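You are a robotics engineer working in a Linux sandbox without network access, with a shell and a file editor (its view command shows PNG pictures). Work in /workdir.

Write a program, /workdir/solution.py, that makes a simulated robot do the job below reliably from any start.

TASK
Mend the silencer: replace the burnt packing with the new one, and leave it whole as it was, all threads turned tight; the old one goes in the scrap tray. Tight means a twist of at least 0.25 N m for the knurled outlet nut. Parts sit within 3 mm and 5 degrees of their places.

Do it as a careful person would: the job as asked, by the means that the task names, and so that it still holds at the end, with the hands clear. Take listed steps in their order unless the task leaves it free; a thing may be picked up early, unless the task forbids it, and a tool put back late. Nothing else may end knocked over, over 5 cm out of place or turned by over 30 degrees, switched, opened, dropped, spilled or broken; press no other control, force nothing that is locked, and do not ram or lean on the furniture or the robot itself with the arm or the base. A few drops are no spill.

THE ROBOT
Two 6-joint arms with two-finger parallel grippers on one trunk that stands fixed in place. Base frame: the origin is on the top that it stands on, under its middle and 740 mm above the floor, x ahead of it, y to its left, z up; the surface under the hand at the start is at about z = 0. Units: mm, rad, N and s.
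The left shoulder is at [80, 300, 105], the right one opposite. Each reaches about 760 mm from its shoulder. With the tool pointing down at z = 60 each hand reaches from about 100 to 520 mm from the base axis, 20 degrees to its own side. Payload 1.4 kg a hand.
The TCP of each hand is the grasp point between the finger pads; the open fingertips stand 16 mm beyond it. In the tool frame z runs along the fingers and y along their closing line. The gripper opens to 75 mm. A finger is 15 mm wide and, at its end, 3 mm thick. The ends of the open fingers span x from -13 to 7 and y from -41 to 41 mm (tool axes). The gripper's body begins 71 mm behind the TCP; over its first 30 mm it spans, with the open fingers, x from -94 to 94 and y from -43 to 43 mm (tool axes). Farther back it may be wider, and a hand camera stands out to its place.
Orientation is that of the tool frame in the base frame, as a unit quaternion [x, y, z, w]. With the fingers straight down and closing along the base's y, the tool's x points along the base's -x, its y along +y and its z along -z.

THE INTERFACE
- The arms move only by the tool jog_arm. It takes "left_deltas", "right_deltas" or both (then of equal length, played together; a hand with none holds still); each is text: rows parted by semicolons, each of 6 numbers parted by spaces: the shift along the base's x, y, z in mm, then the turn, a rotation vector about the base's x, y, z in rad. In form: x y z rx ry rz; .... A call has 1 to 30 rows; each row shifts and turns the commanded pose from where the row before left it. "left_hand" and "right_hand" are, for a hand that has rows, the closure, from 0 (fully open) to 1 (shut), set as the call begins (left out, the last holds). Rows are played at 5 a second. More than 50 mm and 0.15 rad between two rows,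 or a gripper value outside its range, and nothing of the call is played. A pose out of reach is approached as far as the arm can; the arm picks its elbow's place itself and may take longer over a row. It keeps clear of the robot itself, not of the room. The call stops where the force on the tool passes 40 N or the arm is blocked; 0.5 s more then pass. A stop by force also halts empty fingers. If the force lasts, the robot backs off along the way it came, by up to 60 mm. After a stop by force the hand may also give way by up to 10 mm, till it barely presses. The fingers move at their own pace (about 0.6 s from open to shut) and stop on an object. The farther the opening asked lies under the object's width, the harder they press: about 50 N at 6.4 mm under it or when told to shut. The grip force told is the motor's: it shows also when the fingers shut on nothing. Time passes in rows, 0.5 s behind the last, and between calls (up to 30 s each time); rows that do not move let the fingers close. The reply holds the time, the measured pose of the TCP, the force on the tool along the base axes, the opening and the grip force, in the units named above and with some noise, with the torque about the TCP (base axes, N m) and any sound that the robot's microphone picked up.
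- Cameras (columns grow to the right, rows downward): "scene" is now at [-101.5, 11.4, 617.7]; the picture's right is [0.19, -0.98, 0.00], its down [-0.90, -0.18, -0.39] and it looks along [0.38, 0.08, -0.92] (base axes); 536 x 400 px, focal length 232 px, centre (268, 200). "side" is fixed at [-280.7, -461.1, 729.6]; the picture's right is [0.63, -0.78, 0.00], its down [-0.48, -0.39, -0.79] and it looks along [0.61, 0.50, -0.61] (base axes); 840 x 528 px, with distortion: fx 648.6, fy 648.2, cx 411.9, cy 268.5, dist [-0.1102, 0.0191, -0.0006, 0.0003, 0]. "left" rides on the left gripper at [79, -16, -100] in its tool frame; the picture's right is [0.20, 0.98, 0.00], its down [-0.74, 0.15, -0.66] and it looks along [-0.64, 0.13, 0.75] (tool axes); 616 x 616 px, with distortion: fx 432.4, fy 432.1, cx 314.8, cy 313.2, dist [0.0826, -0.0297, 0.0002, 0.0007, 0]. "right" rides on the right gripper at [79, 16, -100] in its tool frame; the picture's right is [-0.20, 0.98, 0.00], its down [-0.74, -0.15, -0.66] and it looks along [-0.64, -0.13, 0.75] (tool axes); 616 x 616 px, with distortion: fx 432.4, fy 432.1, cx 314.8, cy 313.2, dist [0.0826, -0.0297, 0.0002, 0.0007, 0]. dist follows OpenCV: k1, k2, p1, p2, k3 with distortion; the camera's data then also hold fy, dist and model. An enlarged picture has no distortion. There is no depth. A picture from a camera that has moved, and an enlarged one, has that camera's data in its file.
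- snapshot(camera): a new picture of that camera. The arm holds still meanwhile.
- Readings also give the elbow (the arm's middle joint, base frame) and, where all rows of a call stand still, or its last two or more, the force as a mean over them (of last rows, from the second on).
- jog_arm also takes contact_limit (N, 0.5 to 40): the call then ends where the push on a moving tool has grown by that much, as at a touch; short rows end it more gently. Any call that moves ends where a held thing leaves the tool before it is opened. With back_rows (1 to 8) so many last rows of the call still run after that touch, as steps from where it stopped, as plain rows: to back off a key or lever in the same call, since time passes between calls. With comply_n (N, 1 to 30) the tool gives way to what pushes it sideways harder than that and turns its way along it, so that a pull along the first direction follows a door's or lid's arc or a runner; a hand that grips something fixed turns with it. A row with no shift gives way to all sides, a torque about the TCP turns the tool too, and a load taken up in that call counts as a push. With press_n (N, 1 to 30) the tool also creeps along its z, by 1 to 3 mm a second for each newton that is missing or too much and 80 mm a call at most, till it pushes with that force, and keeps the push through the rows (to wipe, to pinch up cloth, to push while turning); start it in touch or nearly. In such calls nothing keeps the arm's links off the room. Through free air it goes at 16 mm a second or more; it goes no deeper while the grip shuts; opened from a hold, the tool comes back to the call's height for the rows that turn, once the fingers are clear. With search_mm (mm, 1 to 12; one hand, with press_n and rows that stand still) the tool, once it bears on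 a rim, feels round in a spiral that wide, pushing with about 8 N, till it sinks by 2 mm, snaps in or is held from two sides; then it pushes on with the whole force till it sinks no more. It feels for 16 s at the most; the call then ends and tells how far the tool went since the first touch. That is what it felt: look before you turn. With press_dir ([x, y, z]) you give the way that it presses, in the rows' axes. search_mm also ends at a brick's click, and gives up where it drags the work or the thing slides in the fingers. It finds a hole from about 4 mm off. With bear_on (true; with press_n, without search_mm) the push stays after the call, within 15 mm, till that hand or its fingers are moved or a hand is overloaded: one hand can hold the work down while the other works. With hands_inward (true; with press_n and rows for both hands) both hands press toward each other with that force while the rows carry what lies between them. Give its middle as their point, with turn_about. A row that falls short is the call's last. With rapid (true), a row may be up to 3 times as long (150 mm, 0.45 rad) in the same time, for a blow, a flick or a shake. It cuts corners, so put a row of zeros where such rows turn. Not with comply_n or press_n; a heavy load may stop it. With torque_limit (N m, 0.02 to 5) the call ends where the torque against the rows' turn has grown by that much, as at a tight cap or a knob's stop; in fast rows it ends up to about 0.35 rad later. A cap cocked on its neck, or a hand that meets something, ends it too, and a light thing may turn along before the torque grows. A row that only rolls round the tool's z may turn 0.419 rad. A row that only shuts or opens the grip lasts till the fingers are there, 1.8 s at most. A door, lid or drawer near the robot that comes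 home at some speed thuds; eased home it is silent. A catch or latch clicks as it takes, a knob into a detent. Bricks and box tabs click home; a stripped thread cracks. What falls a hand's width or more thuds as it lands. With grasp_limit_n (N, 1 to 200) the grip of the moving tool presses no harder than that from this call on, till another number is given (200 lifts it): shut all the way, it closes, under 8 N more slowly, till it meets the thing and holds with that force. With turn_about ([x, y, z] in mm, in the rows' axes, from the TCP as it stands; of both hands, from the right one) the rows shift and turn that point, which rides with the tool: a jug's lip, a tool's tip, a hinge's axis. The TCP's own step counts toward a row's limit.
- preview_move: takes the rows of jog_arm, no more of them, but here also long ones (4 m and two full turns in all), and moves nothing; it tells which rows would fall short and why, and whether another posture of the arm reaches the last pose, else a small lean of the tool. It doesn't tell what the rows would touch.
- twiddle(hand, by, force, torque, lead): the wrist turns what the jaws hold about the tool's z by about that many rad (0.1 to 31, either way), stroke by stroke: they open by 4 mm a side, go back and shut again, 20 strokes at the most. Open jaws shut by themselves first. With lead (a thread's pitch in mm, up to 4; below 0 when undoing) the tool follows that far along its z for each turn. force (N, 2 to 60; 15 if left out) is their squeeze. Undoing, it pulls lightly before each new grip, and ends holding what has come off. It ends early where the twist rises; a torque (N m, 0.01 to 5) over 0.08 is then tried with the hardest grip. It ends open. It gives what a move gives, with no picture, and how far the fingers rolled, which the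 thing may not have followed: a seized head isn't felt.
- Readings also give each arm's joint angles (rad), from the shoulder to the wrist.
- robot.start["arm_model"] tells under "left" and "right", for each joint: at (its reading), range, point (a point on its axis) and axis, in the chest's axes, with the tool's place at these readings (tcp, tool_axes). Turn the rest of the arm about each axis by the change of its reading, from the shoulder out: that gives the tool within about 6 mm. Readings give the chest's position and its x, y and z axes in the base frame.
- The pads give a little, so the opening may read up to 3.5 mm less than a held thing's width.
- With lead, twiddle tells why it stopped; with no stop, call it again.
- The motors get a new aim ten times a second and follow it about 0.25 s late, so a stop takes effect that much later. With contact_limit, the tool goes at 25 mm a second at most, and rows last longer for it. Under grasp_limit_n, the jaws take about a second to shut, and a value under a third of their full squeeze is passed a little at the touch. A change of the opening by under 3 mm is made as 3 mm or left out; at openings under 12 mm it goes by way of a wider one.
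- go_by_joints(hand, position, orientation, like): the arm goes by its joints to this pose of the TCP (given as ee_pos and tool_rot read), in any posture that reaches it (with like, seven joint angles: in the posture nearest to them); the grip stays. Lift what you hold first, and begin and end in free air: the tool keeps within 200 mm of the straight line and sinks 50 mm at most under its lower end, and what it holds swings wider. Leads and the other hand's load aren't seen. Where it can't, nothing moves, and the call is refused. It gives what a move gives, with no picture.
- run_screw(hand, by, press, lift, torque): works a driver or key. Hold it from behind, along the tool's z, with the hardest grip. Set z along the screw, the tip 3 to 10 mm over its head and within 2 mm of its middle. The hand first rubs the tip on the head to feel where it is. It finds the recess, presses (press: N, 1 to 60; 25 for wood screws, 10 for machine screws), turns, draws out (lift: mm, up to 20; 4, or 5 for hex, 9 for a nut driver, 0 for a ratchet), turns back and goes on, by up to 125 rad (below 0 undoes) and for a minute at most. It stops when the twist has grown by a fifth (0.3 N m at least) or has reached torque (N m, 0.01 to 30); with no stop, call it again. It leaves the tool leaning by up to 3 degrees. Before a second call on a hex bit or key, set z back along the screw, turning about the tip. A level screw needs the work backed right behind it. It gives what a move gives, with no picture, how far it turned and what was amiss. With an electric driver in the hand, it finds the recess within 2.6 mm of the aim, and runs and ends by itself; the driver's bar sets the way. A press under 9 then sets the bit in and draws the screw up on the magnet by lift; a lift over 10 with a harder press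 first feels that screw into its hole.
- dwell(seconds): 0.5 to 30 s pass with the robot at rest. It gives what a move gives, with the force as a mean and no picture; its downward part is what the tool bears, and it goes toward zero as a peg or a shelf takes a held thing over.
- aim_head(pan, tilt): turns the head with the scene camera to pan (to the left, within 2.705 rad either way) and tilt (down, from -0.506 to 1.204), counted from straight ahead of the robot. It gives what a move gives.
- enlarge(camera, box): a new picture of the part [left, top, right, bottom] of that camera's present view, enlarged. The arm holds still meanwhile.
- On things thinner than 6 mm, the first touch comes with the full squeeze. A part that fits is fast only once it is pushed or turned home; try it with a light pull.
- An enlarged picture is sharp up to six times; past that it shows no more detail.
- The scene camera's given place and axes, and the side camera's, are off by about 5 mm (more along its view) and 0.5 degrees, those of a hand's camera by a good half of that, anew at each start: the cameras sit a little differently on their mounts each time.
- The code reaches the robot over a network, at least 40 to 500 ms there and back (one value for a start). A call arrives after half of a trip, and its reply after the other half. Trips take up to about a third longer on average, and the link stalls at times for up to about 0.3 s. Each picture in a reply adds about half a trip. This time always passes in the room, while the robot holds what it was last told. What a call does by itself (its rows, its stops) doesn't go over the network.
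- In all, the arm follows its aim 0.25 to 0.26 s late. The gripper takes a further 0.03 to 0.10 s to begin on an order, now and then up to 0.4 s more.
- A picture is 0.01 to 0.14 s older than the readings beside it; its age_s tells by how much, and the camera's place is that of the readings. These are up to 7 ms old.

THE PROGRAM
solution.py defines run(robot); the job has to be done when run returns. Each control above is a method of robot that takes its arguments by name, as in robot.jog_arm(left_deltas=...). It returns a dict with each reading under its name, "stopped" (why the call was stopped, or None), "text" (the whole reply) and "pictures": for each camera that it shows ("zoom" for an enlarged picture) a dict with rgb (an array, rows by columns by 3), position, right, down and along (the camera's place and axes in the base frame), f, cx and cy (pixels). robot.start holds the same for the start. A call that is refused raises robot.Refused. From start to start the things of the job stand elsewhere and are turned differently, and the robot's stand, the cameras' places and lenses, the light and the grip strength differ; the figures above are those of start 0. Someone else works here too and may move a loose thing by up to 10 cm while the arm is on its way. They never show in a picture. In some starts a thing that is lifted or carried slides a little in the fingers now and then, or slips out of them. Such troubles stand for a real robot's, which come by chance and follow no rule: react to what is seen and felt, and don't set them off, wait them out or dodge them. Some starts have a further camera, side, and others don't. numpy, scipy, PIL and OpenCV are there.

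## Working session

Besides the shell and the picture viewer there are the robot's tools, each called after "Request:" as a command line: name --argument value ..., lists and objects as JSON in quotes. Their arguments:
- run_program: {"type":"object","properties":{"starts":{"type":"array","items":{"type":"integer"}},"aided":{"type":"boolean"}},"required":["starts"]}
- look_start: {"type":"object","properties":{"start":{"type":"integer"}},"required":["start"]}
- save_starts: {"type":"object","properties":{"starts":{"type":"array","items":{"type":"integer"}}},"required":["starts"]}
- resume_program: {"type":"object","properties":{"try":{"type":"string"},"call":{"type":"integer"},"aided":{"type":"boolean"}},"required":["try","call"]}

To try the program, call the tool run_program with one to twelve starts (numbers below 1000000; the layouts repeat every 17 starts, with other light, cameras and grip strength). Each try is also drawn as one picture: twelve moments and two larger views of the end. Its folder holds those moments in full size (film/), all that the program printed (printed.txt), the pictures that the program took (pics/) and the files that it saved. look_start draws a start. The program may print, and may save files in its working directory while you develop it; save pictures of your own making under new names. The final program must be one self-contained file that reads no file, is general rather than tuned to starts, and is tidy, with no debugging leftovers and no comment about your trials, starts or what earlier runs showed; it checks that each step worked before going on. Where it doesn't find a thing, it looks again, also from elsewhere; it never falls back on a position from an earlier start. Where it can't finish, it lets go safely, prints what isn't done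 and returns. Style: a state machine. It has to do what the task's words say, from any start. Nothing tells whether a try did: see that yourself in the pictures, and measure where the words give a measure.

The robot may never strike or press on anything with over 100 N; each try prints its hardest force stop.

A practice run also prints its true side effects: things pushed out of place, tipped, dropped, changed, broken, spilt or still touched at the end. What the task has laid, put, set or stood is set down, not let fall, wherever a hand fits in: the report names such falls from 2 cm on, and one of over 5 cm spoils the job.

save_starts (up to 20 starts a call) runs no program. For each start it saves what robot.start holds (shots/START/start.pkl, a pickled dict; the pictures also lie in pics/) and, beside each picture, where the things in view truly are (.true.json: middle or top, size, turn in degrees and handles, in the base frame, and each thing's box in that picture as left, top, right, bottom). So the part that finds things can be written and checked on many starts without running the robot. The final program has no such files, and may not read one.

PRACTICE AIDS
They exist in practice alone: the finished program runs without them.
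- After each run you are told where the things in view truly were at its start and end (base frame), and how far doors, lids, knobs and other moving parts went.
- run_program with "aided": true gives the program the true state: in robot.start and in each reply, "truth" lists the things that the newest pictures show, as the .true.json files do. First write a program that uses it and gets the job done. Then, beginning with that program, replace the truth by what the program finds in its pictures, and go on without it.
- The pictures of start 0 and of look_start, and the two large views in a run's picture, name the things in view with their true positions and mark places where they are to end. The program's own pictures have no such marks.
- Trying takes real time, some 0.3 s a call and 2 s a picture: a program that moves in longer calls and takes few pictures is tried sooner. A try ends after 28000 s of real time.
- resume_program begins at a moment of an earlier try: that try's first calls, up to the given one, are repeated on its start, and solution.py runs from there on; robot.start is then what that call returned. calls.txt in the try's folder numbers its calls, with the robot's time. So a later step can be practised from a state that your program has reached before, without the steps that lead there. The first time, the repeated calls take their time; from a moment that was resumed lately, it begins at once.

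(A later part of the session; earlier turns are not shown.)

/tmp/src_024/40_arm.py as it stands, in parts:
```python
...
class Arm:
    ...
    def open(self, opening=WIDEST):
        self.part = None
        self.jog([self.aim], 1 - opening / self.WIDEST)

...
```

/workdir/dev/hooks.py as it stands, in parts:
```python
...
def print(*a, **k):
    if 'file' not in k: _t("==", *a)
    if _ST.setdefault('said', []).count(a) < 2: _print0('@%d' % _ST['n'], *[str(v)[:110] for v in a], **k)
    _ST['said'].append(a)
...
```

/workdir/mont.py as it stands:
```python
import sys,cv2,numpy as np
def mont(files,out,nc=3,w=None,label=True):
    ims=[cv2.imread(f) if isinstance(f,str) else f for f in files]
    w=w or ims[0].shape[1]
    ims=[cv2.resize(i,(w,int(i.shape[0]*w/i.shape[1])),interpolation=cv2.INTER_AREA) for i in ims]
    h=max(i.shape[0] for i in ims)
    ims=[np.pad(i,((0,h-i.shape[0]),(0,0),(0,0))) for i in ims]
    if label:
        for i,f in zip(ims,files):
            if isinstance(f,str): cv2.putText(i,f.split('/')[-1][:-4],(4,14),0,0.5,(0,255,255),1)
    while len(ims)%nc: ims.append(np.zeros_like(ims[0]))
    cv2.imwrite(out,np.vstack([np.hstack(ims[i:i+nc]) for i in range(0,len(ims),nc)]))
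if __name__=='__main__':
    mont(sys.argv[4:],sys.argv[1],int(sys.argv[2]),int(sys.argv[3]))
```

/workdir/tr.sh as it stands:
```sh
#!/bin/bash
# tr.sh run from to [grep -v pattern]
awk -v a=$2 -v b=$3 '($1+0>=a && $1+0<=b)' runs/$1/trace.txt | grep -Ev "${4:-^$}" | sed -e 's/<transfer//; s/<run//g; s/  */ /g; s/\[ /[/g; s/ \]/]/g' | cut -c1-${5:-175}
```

```bash
cd /workdir && ls runs | tail -15 && grep "==" runs/028_start61/trace.txt | cut -c1-170 | head -80; cat runs/028_start61/printed.txt | head -20
```

```text
026_start49
026_start50
027_start43
028_start43
028_start51
028_start52
028_start53
028_start54
028_start55
028_start56
028_start57
028_start58
028_start59
028_start61
028_start62
  1   1.7 == survey  None 
  8   9.0 == calibrate  None 
 18  55.7 == choose  None [('bur', 'fix'), ('new', 'tab'), ('can', 'fix'), ('nut', 'fix')]
 18  55.7 == unscrew_nut nut table 
116 310.8 == deliver nut table 
117 314.5 == DROP at [302.7 -27.9 159.1]
121 321.8 == Setback: the right arm stopped: the held thing left the tool.
121 321.8 == recover nut table 
124 326.0 == survey nut table 
132 335.1 == choose nut table [('bur', 'fix'), ('new', 'tab'), ('can', 'fix'), ('nut', 'tab')]
132 335.1 == pick_up can table 
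149 372.9 == deliver can table 
159 394.8 == survey can table 
166 398.0 == choose can table [('bur', 'fix'), ('new', 'tab'), ('can', 'tab'), ('nut', 'tab')]
166 398.0 == pick_up burnt packing tray 
181 432.8 == deliver burnt packing tray 
192 455.9 == survey burnt packing tray 
200 460.3 == choose burnt packing tray [('bur', 'tra'), ('new', 'tab'), ('can', 'tab'), ('nut', 'tab')]
200 460.3 == pick_up new packing fixture 
216 495.4 == deliver new packing fixture 
231 528.9 == Setback: the new packing is not seen in the hand.
231 528.9 == recover new packing fixture 
232 531.6 == deliver new packing fixture 
255 589.9 == survey new packing fixture 
262 595.8 == choose new packing fixture [('bur', 'tra'), ('new', 'fix'), ('can', 'tab'), ('nut', 'tab')]
262 595.8 == pick_up can fixture 
279 625.7 == deliver can fixture 
320 688.3 == survey can fixture 
326 695.1 == choose can fixture [('bur', 'tra'), ('new', 'fix'), ('can', 'fix'), ('nut', 'tab')]
326 695.1 == pick_up nut fixture 
340 723.8 == deliver nut fixture 
353 742.8 == survey nut fixture 
357 749.1 == choose nut fixture [('bur', 'tra'), ('new', 'fix'), ('can', 'fix'), ('nut', 'fix')]
357 749.1 == tighten_nut nut fixture 
413 938.4 == Setback: the nut does not run down its thread.
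414 941.0 == unscrew_nut nut fixture 
431 971.1 == deliver nut table 
440 989.1 == survey nut table 
446 995.1 == choose nut table [('bur', 'tra'), ('new', 'fix'), ('can', 'fix'), ('nut', 'tab')]
446 995.1 == pick_up nut fixture 
461 1022.7 == deliver nut fixture 
474 1042.9 == survey nut fixture 
478 1049.4 == choose nut fixture [('bur', 'tra'), ('new', 'fix'), ('can', 'fix'), ('nut', 'fix')]
478 1049.4 == tighten_nut nut fixture 
535 1240.7 == Setback: the nut does not run down its thread.
536 1243.3 == unscrew_nut nut fixture 
552 1272.1 == deliver nut table 
561 1290.2 == survey nut table 
567 1296.2 == choose nut table [('bur', 'tra'), ('new', 'fix'), ('can', 'fix'), ('nut', 'tab')]
567 1296.2 == pick_up nut fixture 
582 1322.8 == deliver nut fixture 
595 1342.7 == Setback: the nut is not where it was.
595 1342.7 == recover nut fixture 
597 1346.9 == survey nut fixture 
602 1352.5 == choose nut fixture [('bur', 'tra'), ('new', 'fix'), ('can', 'fix'), ('nut', 'fix')]
602 1352.5 == tighten_nut nut fixture 
660 1543.0 == Setback: the nut does not run down its thread.
661 1545.7 == unscrew_nut nut fixture 
677 1574.2 == deliver nut table 
687 1595.0 == survey nut table 
693 1598.5 == choose nut table [('bur', 'tra'), ('new', 'fix'), ('can', 'fix'), ('nut', 'tab')]
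693 1598.5 == pick_up nut fixture 
708 1623.6 == deliver nut fixture 
722 1647.7 == survey nut fixture 
726 1654.1 == choose nut fixture [('bur', 'tra'), ('new', 'fix'), ('can', 'fix'), ('nut', 'fix')]
726 1654.1 == tighten_nut nut fixture 
782 1860.1 == Setback: the nut does not run down its thread.
783 1862.8 == unscrew_nut nut fixture 
800 1892.3 == deliver nut table 
812 1914.9 == survey nut table 
818 1918.4 == choose nut table [('bur', 'tra'), ('new', 'fix'), ('can', 'fix'), ('nut', 'tab')]
818 1918.4 == pick_up nut fixture 
832 1942.2 == deliver nut fixture 
846 1967.0 == Setback: the nut is not where it was.
846 1967.0 == recover nut fixture 
848 1971.5 == survey nut fixture 
853 1977.0 == choose nut fixture [('bur', 'tra'), ('new', 'fix'), ('can', 'fix'), ('nut', 'fix')]
853 1977.0 == tighten_nut nut fixture 
853 1977.0 == Setback: no hand has room to turn the nut.
853 1977.0 == recover nut fixture 
case ('nut', 'travel', 1, 0.3)
drop [303. -28. 159.]
@121 Setback: the right arm stopped: the held thing left the tool.
@231 Setback: the new packing is not seen in the hand.
@413 Setback: the nut does not run down its thread.
@535 Setback: the nut does not run down its thread.
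@595 Setback: the nut is not where it was.
@846 Setback: the nut is not where it was.
@853 Setback: no hand has room to turn the nut.
@856 Setback: no hand has room to turn the nut.
@901 Not done: the nut has not been tightened.
```

```bash
cd /workdir && ./tr.sh 028_start61 326 372 "share" 210 | head -70; ls runs/028_start61/pics | sed -n 1,5p; ls runs/028_start61/pics | grep -E "^(33[0-9]|02[0-9])" | tr '\n' ' '
```

```text
326 695.1 fit can recognise<check_cap<update s0.93 n156 at [286.7 5.6 60.5] tilt 0.3 d [-1.7 -0.2 1.8 -0.1 -0.2 -0.] 
326 695.1 == choose can fixture [('bur', 'tra'), ('new', 'fix'), ('can', 'fix'), ('nut', 'tab')]
326 695.1 == pick_up nut fixture 
328 702.4 l open<reach_for<pick_up n1 d [0. 0. 0.] c0.22 p [180.5 483.7 230.2] lag [-0.9 -0.2 1.1 0. -0.1 0.2] F [-0.7 -0.5 -1.3] Tz -0.01 w 59.7 
329 709.4 l _follow<travel<reach_for n29 d [113.6 -566.7 -168.1] p [298.2 -91.1 58.9] lag [-0.6 0.4 -2.1 0.2 0.4 0.2] F [-1. 0.8 -0.5] Tz 0.00 w 59.7 
330 709.4 fit Fix learn_joints<look<sight s0.90 n52 at [286.7 6.4 -2.1] tilt 0.6 d [-0.4 0.4 -2.1 0.5 0.3 -0.] 
330 709.4 fit nut sight<reach_for<pick_up s0.87 n84 at [305. -98.8 8.7] tilt 0.2 d [-0. -0.2 0.3 0.2 0. 0.] 
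331 711.9 l _follow<reach<reach_for n2 d [-0.4 0.1 -13.5] p [298. -91. 46.9] lag [-0.5 0.2 -1.1 0.1 0.2 0.3] F [-4. 6.8 -2.2] Tz 0.02 w 59.7 
332 711.9 fit Fix learn_joints<look<sight s0.83 n54 at [286.9 5.8 -0.4] tilt 0.0 d [-0.2 -0.1 -0.4 0. 0. -0.] 
332 711.9 fit nut sight<reach_for<pick_up s0.90 n87 at [304.6 -98.7 9.] tilt 0.4 d [-0.4 0.1 0.3 0.2 0.1 0.] 
333 714.4 l _follow<reach<reach_for n2 d [2.9 -3.8 -16.2] p [300.8 -94. 30.1] lag [-0.3 -0.6 -0.4 0. 0.2 0.1] F [-1.4 1.3 0.7] Tz -0.04 w 59.7 
334 714.4 fit Fix learn_joints<look<sight s0.92 n49 at [287.4 5.9 -0.2] tilt 0.1 d [0.2 0. -0.2 0.1 0. 0.] 
334 714.4 fit nut sight<reach_for<pick_up s0.87 n92 at [305.1 -98.5 9.1] tilt 0.4 d [0.5 0.1 0. -0. 0.1 0.] 
335 717.1 l _follow<reach<reach_for n2 d [2.6 -2.7 -11.3] p [302.1 -96.2 19.5] lag [0.9 -1.2 -0.9 -0.2 0.1 0.1] F [1.3 0.8 0.5] Tz -0.04 w 59.7 
336 719.2 l shut<close_on<pick_up n2 d [0. 0. 0.] c1.00 {'grasp_limit_n': 60} p [302.1 -96.5 19.1] lag [0.9 -0.9 -0.5 -0.2 0.1 0.1] F [-1.7 1.1 0.4] Tz 0.02 w 39.6 
337 720.8 l _follow<reach<lift n3 d [0.1 -0.1 14.] p [302.1 -96.7 31.1] lag [0.9 -0.7 1.5 -0.4 0.1 0.2] F [-1.5 2. -0.7] Tz 0.00 w 39.6 
338 720.8 fit nut measure_grip<look<lift s0.80 n86 at [304.8 -99.2 21.3] tilt 0.3 d [-0.5 -0.9 0.3 -0.8 -0.3 -0.] nut[307, -105, 21]/180
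338 720.8 fit Fix learn_joints<look<lift s0.93 n43 at [287.2 5.6 -0.2] tilt 0.0 d [0. -0.3 -0.2 0. 0. 0.] 
339 723.8 l _follow<reach<lift n6 d [-0.1 -0.6 32.9] p [302.9 -97.5 64.1] lag [-0.2 -0.1 1.5 -0.2 -0. 0.4] F [-0.4 2. -0.4] Tz -0.02 w 39.6 
340 723.8 fit nut measure_grip<look<lift s0.78 n86 at [305.4 -100.4 54.2] tilt 0.4 d [0.2 -0.2 -0.2 0.1 0.1 0.] nut[308, -106, 54]/180
340 723.8 fit Fix learn_joints<look<lift s0.85 n41 at [287. 6.1 -0.1] tilt 0.0 d [-0.1 0.2 -0.1 0. 0. -0.] 
340 723.8 == deliver nut fixture 
341 728.5 l _follow<travel<put n13 d [-18.3 104.7 94.3] p [284.8 8.1 158.8] lag [0.4 -0.1 1.9 -0.2 -0.1 0.1] F [-2.9 2.9 -2.9] Tz 0.02 w 39.6 
342 728.5 fit nut measure_grip<look<put s0.82 n83 at [287.4 5.6 148.8] tilt 0.8 d [-0.1 0.1 -0.1 -0.7 -0.4 -0.] nut[289, -2, 149]/180
342 728.5 fit Fix learn_joints<look<put s0.72 n142 at [288.2 7.4 -0.2] tilt 0.2 d [1.1 1.5 -0.2 0.2 0.1 0.1] 
343 730.9 l _follow<reach<steer n2 d [0.5 0.8 -0.6] p [284.5 7.8 160.] lag [0.5 0.4 0.3 0.2 0.2 0.1] F [-0.5 1.4 -1.3] Tz 0.05 w 39.6 
344 730.9 fit nut measure_grip<look<steer s0.88 n80 at [287.5 4.9 149.7] tilt 0.9 d [0.1 -0. -0.2 -0.3 -0.2 -0.] nut[290, -2, 150]/179
344 730.9 fit Fix learn_joints<look<steer s0.73 n142 at [287.8 6.1 0.] tilt 0.1 d [0.7 0.2 0. 0. 0.1 0.] 
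345 733.2 l _follow<reach<steer n2 d [-0. 1. -4.3] p [284.9 9.1 155.7] lag [-0.2 0. 0.2 0. 0.1 0.1] F [-2.7 3.6 -3.6] Tz 0.02 w 39.6 
346 733.2 fit nut measure_grip<look<steer s0.83 n82 at [287. 6.2 144.9] tilt 0.4 d [0. -0. 0. 0. 0.1 0.] nut[290, 0, 145]/178
346 733.2 fit Fix learn_joints<look<steer s0.81 n165 at [287.1 6.1 -0.1] tilt 0.0 d [-0.1 0.2 -0.1 -0. 0. 0.] 
347 735.4 l _follow<reach<steer n1 d [0.1 -0.1 -2.7] p [285.4 8.9 153.3] lag [-0.6 0. -0.1 -0.3 -0.1 0.1] F [1. -2.9 2.6] Tz 0.01 w 39.6 
348 735.4 fit nut measure_grip<look<steer s0.81 n80 at [288.2 5.9 142.8] tilt 0.2 d [-0. 0.1 0. -0.1 -0.1 -0.] nut[291, -1, 143]/178
348 735.4 fit Fix learn_joints<look<steer s0.76 n149 at [287.6 6.2 -0.] tilt 0.0 d [0.4 0.2 -0. -0. 0. 0.] 
349 738.9 l _follow<sink<pass_gate n8 d [0.1 0.1 -12.1] p [284.7 9. 139.4] lag [0.2 -0.2 1.7 -0.5 -0.4 0.1] F [1.2 -1.9 0.9] Tz 0.01 w 39.6 
350 738.9 fit nut measure_grip<look<sink s0.72 n80 at [287.2 6.8 129.2] tilt 0.7 d [-0.1 0.1 0. 0. -0.1 -0.] nut[290, 0, 129]/178
350 738.9 fit Fix learn_joints<look<sink s0.80 n175 at [287.4 5.9 0.] tilt 0.1 d [0.2 -0. 0. -0. 0. 0.] 
351 741.2 l open<let_go<put n1 d [0. 0. 0.] c0.22 p [284.2 9.7 140.8] lag [0.6 -0.9 0.4 -0.3 -0.2 0.2] F [1. -1.7 0.8] Tz -0.02 w 58.5 
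352 742.8 l _follow<back_off<let_go n3 d [-4.3 4.6 29.2] p [280.3 14.6 167.3] lag [-0. -0.9 3.1 -0.3 -0.2 0.3] F [-1.8 1.7 -2.4] Tz 0.03 w 58.5 
353 742.8 fit Fix learn_joints<look<sight s0.84 n183 at [287.1 5.7 0.1] tilt 0.0 d [-0. -0.2 0.1 -0. -0. -0.] 
353 742.8 fit nut sight<let_go<put s0.75 n69 at [286.1 7.4 126.] tilt 0.5 d [-0.9 0.6 -3.2 -0.2 -0.1 -0.] 
353 742.8 == survey nut fixture 
354 749.1 l _follow<travel<rest n22 d [-95.6 461.9 57.7] p [179.7 485.4 230.2] lag [-0.3 -1.1 0.2 -0.3 -0.1 0.1] F [1.3 0.4 1.4] Tz 0.03 w 58.5 
356 749.1 fit Tra recognise<confirm<keep_track s0.94 n64 at [298.9 266.9 -0.6] tilt 0.4 d [0.2 0.1 -0.3 -0.1 0.1 0.] 
357 749.1 fit old recognise<confirm<keep_track s0.86 n103 at [303.6 264.4 37.7] tilt 0.2 d [-0.5 -1. -1.8 -0.4 0. 0.] 
357 749.1 == choose nut fixture [('bur', 'tra'), ('new', 'fix'), ('can', 'fix'), ('nut', 'fix')]
357 749.1 == tighten_nut nut fixture 
358 753.6 r open<reach_for<reach_for_nut n1 d [0. 0. 0.] c0.22 p [179. -484.3 225.7] lag [0. -0.1 -0.6 0.2 -0.1 -0.2] F [-0.3 0.7 1.2] Tz -0.02 w 60.3 
359 759.4 r _follow<travel<reach_for n23 d [96.4 487.8 -55.9] p [281.2 -5.7 171.2] lag [-1.9 2.6 -3.2 -0.2 0.2 0.1] F [-0.2 -1.1 0.] Tz 0.04 w 60.3 
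360 759.4 fit Fix learn_joints<look<sight s0.82 n170 at [287.7 5.3 -0.1] tilt 0.2 d [0.5 -0.6 -0.1 -0.1 0.2 0.] 
360 759.4 fit nut sight<reach_for<reach_for_nut s0.77 n69 at [287.1 6.5 124.8] tilt 0.1 d [-0.1 0.6 -1.3 0. 0. 0.] 
361 761.7 r _follow<reach<reach_for n2 d [-0.3 3.3 -7.9] p [280.4 -1.8 165.4] lag [-1.9 2.2 -5.3 -0.3 0.1 -0.2] F [-0.5 -0.8 2.6] Tz 0.01 w 60.3 
362 761.7 fit Fix learn_joints<look<sight s0.83 n172 at [287.5 5.7 -0.1] tilt 0.1 d [0.4 -0.2 -0.1 0. 0.1 0.] 
362 761.7 fit nut sight<reach_for<reach_for_nut s0.74 n69 at [287.2 6.5 124.5] tilt 0.1 d [0.1 -0. -0.2 0.1 -0.1 -0.] 
363 764.3 r _follow<reach<reach_for n3 d [3.2 3.1 -19.9] p [282.5 1.7 144.9] lag [-1.1 1.8 -4.7 -0.2 0. -0.2] F [-0.2 0.8 1.] Tz 0.01 w 60.3 
364 764.3 fit Fix learn_joints<look<sight s0.82 n188 at [287.3 5.8 -0.1] tilt 0.1 d [0.1 -0.1 -0.1 0.1 0. 0.] 
364 764.3 fit nut sight<reach_for<reach_for_nut s0.74 n72 at [287. 6.6 124.4] tilt 0.3 d [-0.1 0.1 -0.2 0.1 -0.1 0.] 
365 766.7 r _follow<reach<reach_for n2 d [3.1 2.1 -10.1] p [284.8 3.9 133.1] lag [-0.4 1.6 -3.1 -0.3 0.1 -0.3] F [-0.2 0.9 0.6] Tz -0.01 w 60.3 
366 770.2 r _follow<stroke<tighten_nut n12 d [2.1 -3.2 0.1] p [288.4 2.7 132.4] lag [-1.3 1.8 -2.3 -0.2 0.1 0.] F [-0.6 -0.4 -0.6] Tz -0.03 w 60.3 
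367 772.3 r shut<close_on<stroke n2 d [0. 0. 0.] c1.00 {'grasp_limit_n': 60} p [289. 2.5 134.2] lag [-1.9 2. -4.1 -0.3 0.3 -0.2] F [-0.1 0.3 1.] Tz -0.03 w 38.7 
368 778.1 r _follow<stroke<tighten_nut n24 d [-2.2 3. -1.] {'torque_limit': 0.5} p [285.8 3.3 134.1] lag [-1.5 2.1 -5. -0.3 0.4 -0.4] F [1.2 0.2 2.1] Tz 0.04 w 38.7 
369 784.0 r _follow<stroke<tighten_nut n24 d [0.4 2.5 -0.2] {'torque_limit': 0.5} p [284.8 6.5 133.9] lag [-1.4 1.4 -5.1 -0.2 0.3 -0.6] F [-0.6 -1.4 0.5] Tz 0.05 w 38.7 
370 785.4 r open<release_nut<tighten_nut n1 d [0. 0. 0.] c0.22 p [284.6 7. 133.7] lag [-1.2 0.9 -4.9 -0.2 0.4 -0.4] F [-1.1 -1.2 -0.3] Tz 0.02 w 58.8 
371 785.4 fit Fix learn_joints<look<sight s0.66 n194 at [287.3 5.9 -0.1] tilt 0.2 d [0.1 -0. -0.1 0.2 -0.1 0.] 
371 785.4 fit nut sight<release_nut<tighten_nut s0.72 n74 at [287.5 6.2 124.4] tilt 0.2 d [0.3 0.3 0. 0. -0.2 -0.] 
372 792.2 r _follow<stroke<tighten_nut n24 d [1.5 -5.2 2.5] p [288.2 3.8 132.9] lag [-1.2 1.1 -1.6 0.1 0.1 0.3] F [-0.6 -0.3 -0.3] Tz 0.00 w 58.8 
000_left.json
000_left.png
000_right.json
000_right.png
000_scene.json
021_right.json 021_right.png 023_right.json 023_right.png 330_left.json 330_left.png 332_left.json 332_left.png 334_left.json 334_left.png 337_left.json 337_left.png 339_left.json 339_left.png 
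```

```bash
cd /workdir && ls runs/028_start61/pics | grep png | sed -n 1,200p | tr '\n' ' ' | cut -c1-900; python3 - <<'E'
from PIL import Image
import glob
fs=['runs/028_start61/pics/334_left.png','runs/028_start61/pics/337_left.png']
import os
g=sorted(glob.glob('runs/028_start61/pics/11[0-9]_right.png'))
print(g)
fs+=g[-2:]
W=Image.new('RGB',(1232,1232))
for i,f in enumerate(fs):
    im=Image.open(f).convert('RGB').crop((160,200,468,508)).resize((616,616),Image.LANCZOS); W.paste(im,((i%2)*616,(i//2)*616))
W.save('view/a.png')
E
```

```text
000_left.png 000_right.png 000_scene.png 000_side.png 005_scene.png 006_zoom.png 007_zoom.png 008_zoom.png 010_scene.png 013_left.png 015_left.png 021_right.png 023_right.png 030_right.png 032_right.png 034_right.png 045_right.png 055_right.png 064_right.png 073_right.png 082_right.png 091_right.png 100_right.png 108_right.png 116_right.png 124_right.png 132_right.png 140_right.png 147_right.png 160_scene.png 161_zoom.png 162_zoom.png 163_zoom.png 164_zoom.png 165_zoom.png 169_left.png 171_left.png 174_left.png 180_left.png 184_left.png 187_left.png 189_left.png 191_left.png 195_left.png 197_scene.png 198_zoom.png 199_zoom.png 200_zoom.png 201_zoom.png 202_zoom.png 206_left.png 208_left.png 211_left.png 216_left.png 218_left.png 220_left.png 221_scene.png 222_zoom.png 224_left.png 226_left.png 229_left.png 231_scene.png 232_zoom.png 233_zoom.png 234_zoom.png 235_zoom.png 236_zoom.png 237
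['runs/028_start61/pics/116_right.png']
```

```bash
cd /workdir && python3 mont.py view/a.png 2 600 runs/028_start61/o334.jpg runs/028_start61/o338.jpg runs/028_start61/o023.jpg runs/028_start61/o116.jpg 2>&1 | tail -1; ls runs/028_start61/o02*.jpg runs/028_start61/o11*.jpg; ls runs/028_start61/pics | grep png | grep -E "^3[2-5]" | tr '\n' ' '
```

```text
runs/028_start61/o021.jpg
runs/028_start61/o023.jpg
runs/028_start61/o025.jpg
runs/028_start61/o110.jpg
runs/028_start61/o116.jpg
320_left.png 324_left.png 326_left.png 328_left.png 330_left.png 332_left.png 334_left.png 337_left.png 339_left.png 341_left.png 343_left.png 345_left.png 348_left.png 350_left.png 352_left.png 354_left.png 356_left.png 358_left.png 
```

View /workdir/view/a.png

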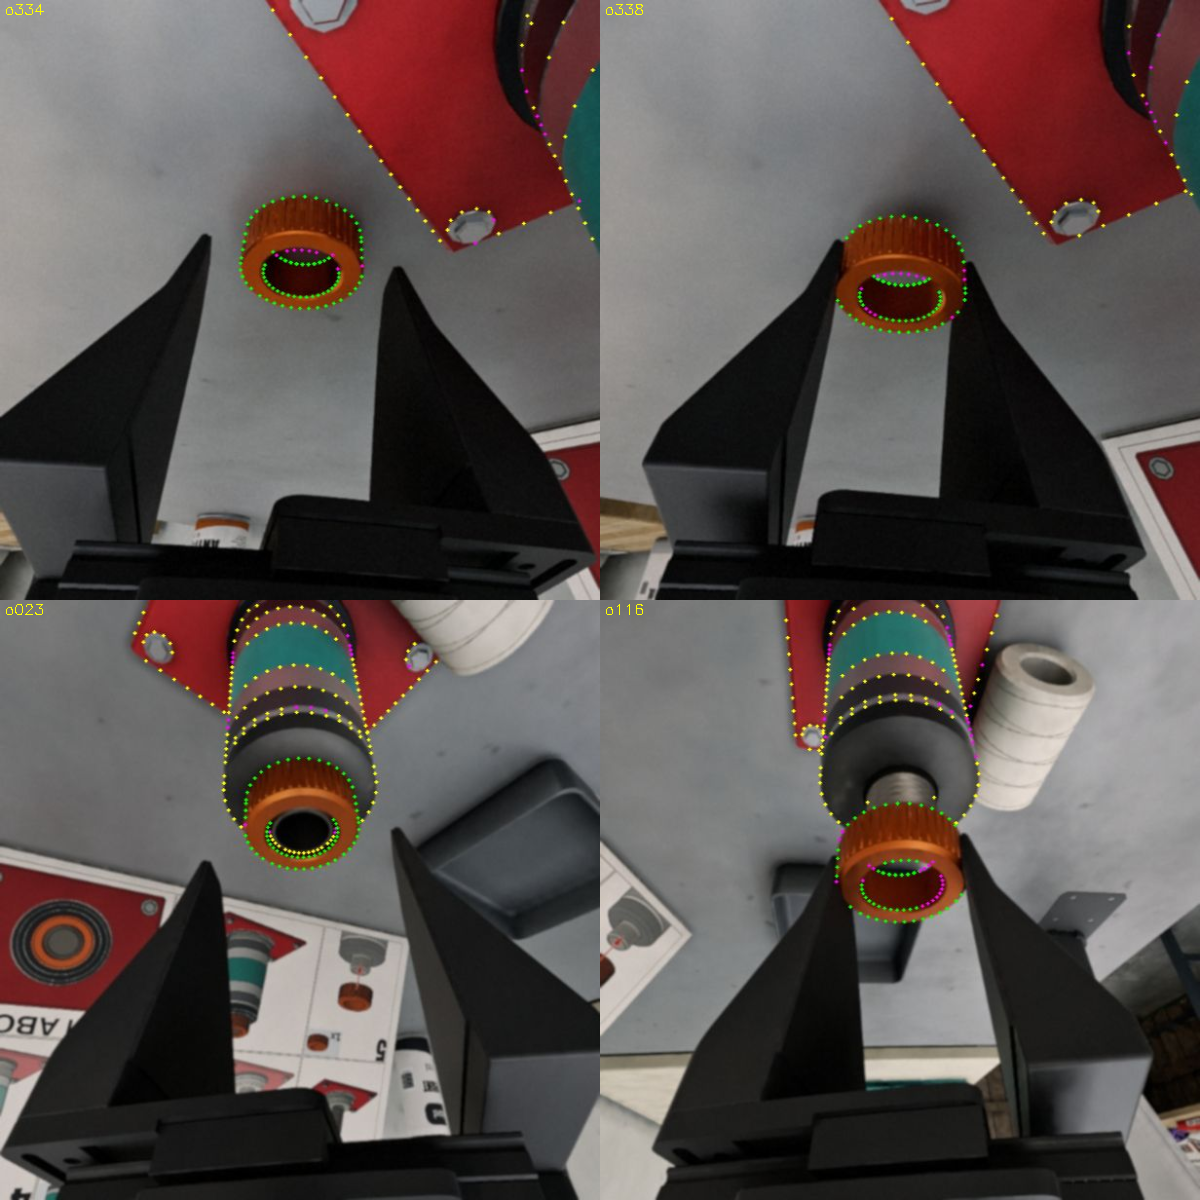

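```bash
cd /workdir && cat runs/028_start52/printed.txt | head; ./tr.sh 028_start52 198 236 "share|fit Fix" 215
```

```text
case ('bur', 'travel', 1, 0.45)
drop [309. -33. 190.]
@172 Setback: the right arm stopped: the held thing left the tool.
@206 Setback: the scrap tray is not where it was.
@217 Setback: the burnt packing does not come down to its place.
@228 Setback: the burnt packing is not where it was.
@381 Setback: the nut is not where it was.
@511 The silencer is mended.
198 427.5 fit old measure_grip<look<lift s0.79 n77 at [413.4 109. 41.9] tilt 90.0 d [-2.7 0.2 -0. -0.2 -1. -0.2] burnt[415, 110, 41]/90
199 430.3 l _follow<reach<lift n6 d [-0.2 -0.6 29.3] p [410.3 106.8 71.5] lag [1.9 -0.8 4.2 -0.3 -0.5 0.3] F [-3.4 2. -2.2] Tz -0.03 w 48.7 
200 430.3 fit old measure_grip<look<lift s0.86 n94 at [414. 107.3 71.] tilt 90.4 d [-0.1 0. -0. 0. 0.1 0.1] burnt[415, 109, 70]/90
200 430.3 == deliver burnt packing tray 
201 437.8 l _follow<travel<put n28 d [-67. 22.3 32.4] p [343.9 121.8 109.5] lag [0.3 0.7 1.8 0.1 -0.6 0.1] F [0.9 0.1 1.8] Tz -0.01 w 48.7 
202 444.3 l _follow<travel<put n28 d [-40.5 -17.9 -7.7] p [299.1 99.5 100.2] lag [0.7 -0.4 1.5 -0.1 -0.1 0.] F [0.1 0.3 0.2] Tz 0.00 w 48.7 
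203 444.3 fit old measure_grip<look<put s0.86 n96 at [299.7 98.9 94.2] tilt 0.8 d [0. 0.2 -2.4 -0.1 -0.4 0.] burnt[304, 103, 94]/0
205 444.3 fit Tra has_moved<put<deliver s0.23 n13 at [297.7 101. 0.3] tilt 0.4 d [-0.4 -0. -0.1 0. 0. -0.] tray[300, 110, 18]/0
206 444.3 fit Tra recognise<find<put s0.39 n41 at [295. -7. -0.1] tilt 0.1 d tray[300, 110, 18]/0
206 444.3 == Setback: the scrap tray is not where it was.
206 444.3 == recover burnt packing tray 
207 449.1 l recover n1 d [0. 0. 0.] p [299.1 99.5 100.2] lag [0.7 -0.4 1.5 -0.1 -0.2 0.] F [-0.6 0. -0.1] Tz -0.03 w 48.7 
207 449.1 == deliver burnt packing tray 
208 453.5 l _follow<travel<put n17 d [34.6 129.6 -18.5] p [339.5 230.4 76.3] lag [0.7 0.7 0.9 0.3 -0.1 0.2] F [-3.3 3.8 0.1] Tz -0.06 w 48.7 
209 453.5 fit old measure_grip<look<put s0.84 n96 at [340.1 230.1 70.2] tilt 0.3 d [0.1 0.1 -0.3 0.1 0. -0.] burnt[345, 231, 71]/1
210 456.6 l _follow<reach<steer n7 d [-0. 1.8 -28.4] p [339.7 231.6 50.2] lag [0.4 1.4 -1.2 0.6 0.1 -0.1] F [0. 0.3 2.6] Tz 0.05 w 48.7 
211 456.6 fit old measure_grip<look<steer s0.92 n96 at [340. 231.6 43.9] tilt 0.4 d [-0.1 -0.1 0. -0.1 0.2 -0.] burnt[345, 232, 45]/1
212 459.7 l _follow<sink<set_down n8 d [0.1 0. -11.1] p [341.8 231.6 50.6] lag [-1.8 1.4 -12.7 -0.7 0.1 0.8] F [-1.4 -1.7 8.5] Tz 0.21 w 48.7 
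213 459.7 fit old measure_grip<look<sink s0.90 n96 at [342.3 231.6 44.3] tilt 1.0 d [-0. 0. -0. 0. 0. 0.] burnt[346, 233, 46]/1
214 464.8 l _follow<sink<set_down n17 d [0. 0.1 -6.3] p [343.4 231.4 51.4] lag [-3.7 1.6 -19.5 -1.7 0.1 1.7] F [0.9 -4.4 11.3] Tz 0.35 w 48.7 
215 464.8 fit old measure_grip<look<sink s0.92 n96 at [344.1 231.5 44.9] tilt 2.2 d [-0. 0. 0. 0. -0. -0.] burnt[348, 232, 47]/2
216 471.2 l _follow<sink<set_down n25 d [0.2 0. -8.4] p [345.9 230.8 52.7] lag [-6.5 2.1 -28.8 -3.7 0.7 2.9] F [-0.5 -5. 16.4] Tz 0.37 w 48.7 
217 471.2 fit old measure_grip<look<sink s0.91 n96 at [346.5 231. 46.2] tilt 4.2 d [0. 0. -0. 0. -0.1 -0.] burnt[351, 232, 49]/4
217 471.2 == Setback: the burnt packing does not come down to its place.
217 471.2 == recover burnt packing table 
218 473.0 l recover n1 d [0. 0. 0.] p [345.9 230.8 52.7] lag [-6.5 2.1 -28.8 -3.7 0.8 2.8] F [-0.5 -4.9 16.2] Tz 0.32 w 48.7 
218 473.0 == deliver burnt packing table 
219 482.5 l _follow<travel<put n30 d [20.9 0. 49.9] p [363.2 238.2 75.2] lag [0.1 0.4 1. -0.2 -0.3 -0.] F [1. -0.4 -0.7] Tz -0.06 w 48.7 
220 489.4 l _follow<travel<put n30 d [-28. -12.4 -20.3] p [333.9 233.9 48.5] lag [0.5 -0.1 1. -0.4 -0.3 0.3] F [2.4 -0.5 -0.5] Tz -0.01 w 48.7 
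221 494.3 l _follow<travel<put n20 d [25.7 -7.4 52.4] p [353.5 227.2 96.4] lag [1.2 -1. 1.9 -0.4 -0.5 0.2] F [-4.6 -1.4 -2.7] Tz -0.04 w 48.7 
222 499.2 l _follow<travel<put n20 d [-16.5 11.3 -49.2] p [333. 234.7 46.3] lag [-0.1 -0.2 1. -0.5 0. 0.1] F [-0.5 0.6 -0.2] Tz -0.01 w 48.7 
223 499.2 fit old measure_grip<look<put s0.84 n94 at [332.1 233.7 40.2] tilt 2.8 d [0.1 0.1 -0. 0.4 -0.1 0.] burnt[338, 234, 42]/3
224 506.2 l _follow<sink<set_down n27 d [-0.1 0.1 -39.8] p [334.8 235.2 45.7] lag [-2.7 -1.6 -38. 4.8 3.3 -1.] F [-11.8 2.7 24.5] Tz 1.36 w 48.7 
225 506.2 fit old measure_grip<look<sink s0.94 n95 at [334.4 233.2 39.6] tilt 8.9 d [-0. -0.1 0.1 -0.2 0.1 -0.] burnt[340, 235, 43]/9
226 508.2 l open<let_go<put n1 d [0. 0. 0.] c0.08 p [331.3 232.3 52.1] lag [0. 0. 0. 0. 0. 0.] F [-6.4 0.4 9.] Tz 0.70 w 68.6 !! ['stops so far: 1, the hardest at 41 N', 'stopped in row 1 (left hand): the force on t
227 510.2 l _follow<back_off<let_go n6 d [-11.3 49.7 37.] p [320. 283.3 80.8] lag [-1.9 -0.6 5.9 -1.6 0.3 0.2] F [-0.7 -1.6 0.6] Tz -0.01 w 59.6 !! ['stops so far: 1, the hardest at 41 N']
228 510.2 fit old sight<let_go<put s0.41 n100 at [335.2 224.9 37.2] tilt 8.0 d [0.7 -8.3 -2.3 0.9 0.1 0.9] burnt[340, 229, 35]/0
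228 510.2 == Setback: the burnt packing is not where it was.
228 510.2 == recover burnt packing table 
229 512.5 l open<recover n1 d [0. 0. 0.] c0.00 p [320.1 283.7 80.8] lag [-2. -1. 5.9 -1.6 0.3 0.2] F [-0.3 -0.5 0.4] Tz 0.00 w 74.5 !! ['stops so far: 1, the hardest at 41 N']
230 514.8 l _follow<back_off<recover n7 d [-13.6 54.9 42.3] p [302.5 338.8 121.] lag [0.2 -0.8 5.9 -1.9 0.1 0.3] F [-0.8 -1.5 0.] Tz 0.04 w 74.5 !! ['stops so far: 1, the hardest at 41 N']
230 514.8 == survey burnt packing table 
231 519.5 l _follow<travel<rest n19 d [-129.2 133.3 94.3] p [178.5 485.2 227.6] lag [-1.7 -1.2 8.1 -0.9 0.8 0.7] F [-1.1 -1.8 -3.2] Tz 0.07 w 74.5 !! ['stops so far: 1, the hardest at 41 N']
233 519.5 fit Tra recognise<find<keep_track s0.91 n64 at [297.1 100.7 -0.5] tilt 0.2 d tray[298, 109, 18]/0
234 519.5 fit old recognise<find<keep_track s0.99 n100 at [337.5 219.9 33.6] tilt 0.2 d burnt[340, 229, 35]/0
235 519.5 fit new recognise<confirm<keep_track s0.98 n109 at [153.8 -110.2 23.6] tilt 90.4 d [0.3 -0.1 -0.9 0. 0. 0.] new[155, -100, 25]/90
236 519.5 fit can recognise<confirm<keep_track s0.82 n188 at [307.2 -542.3 45.3] tilt 0.1 d [0.4 4.5 0. -0.3 -0.3 0.] can[307, -533, 45]/0 cap[308, -533, 92]/0
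```

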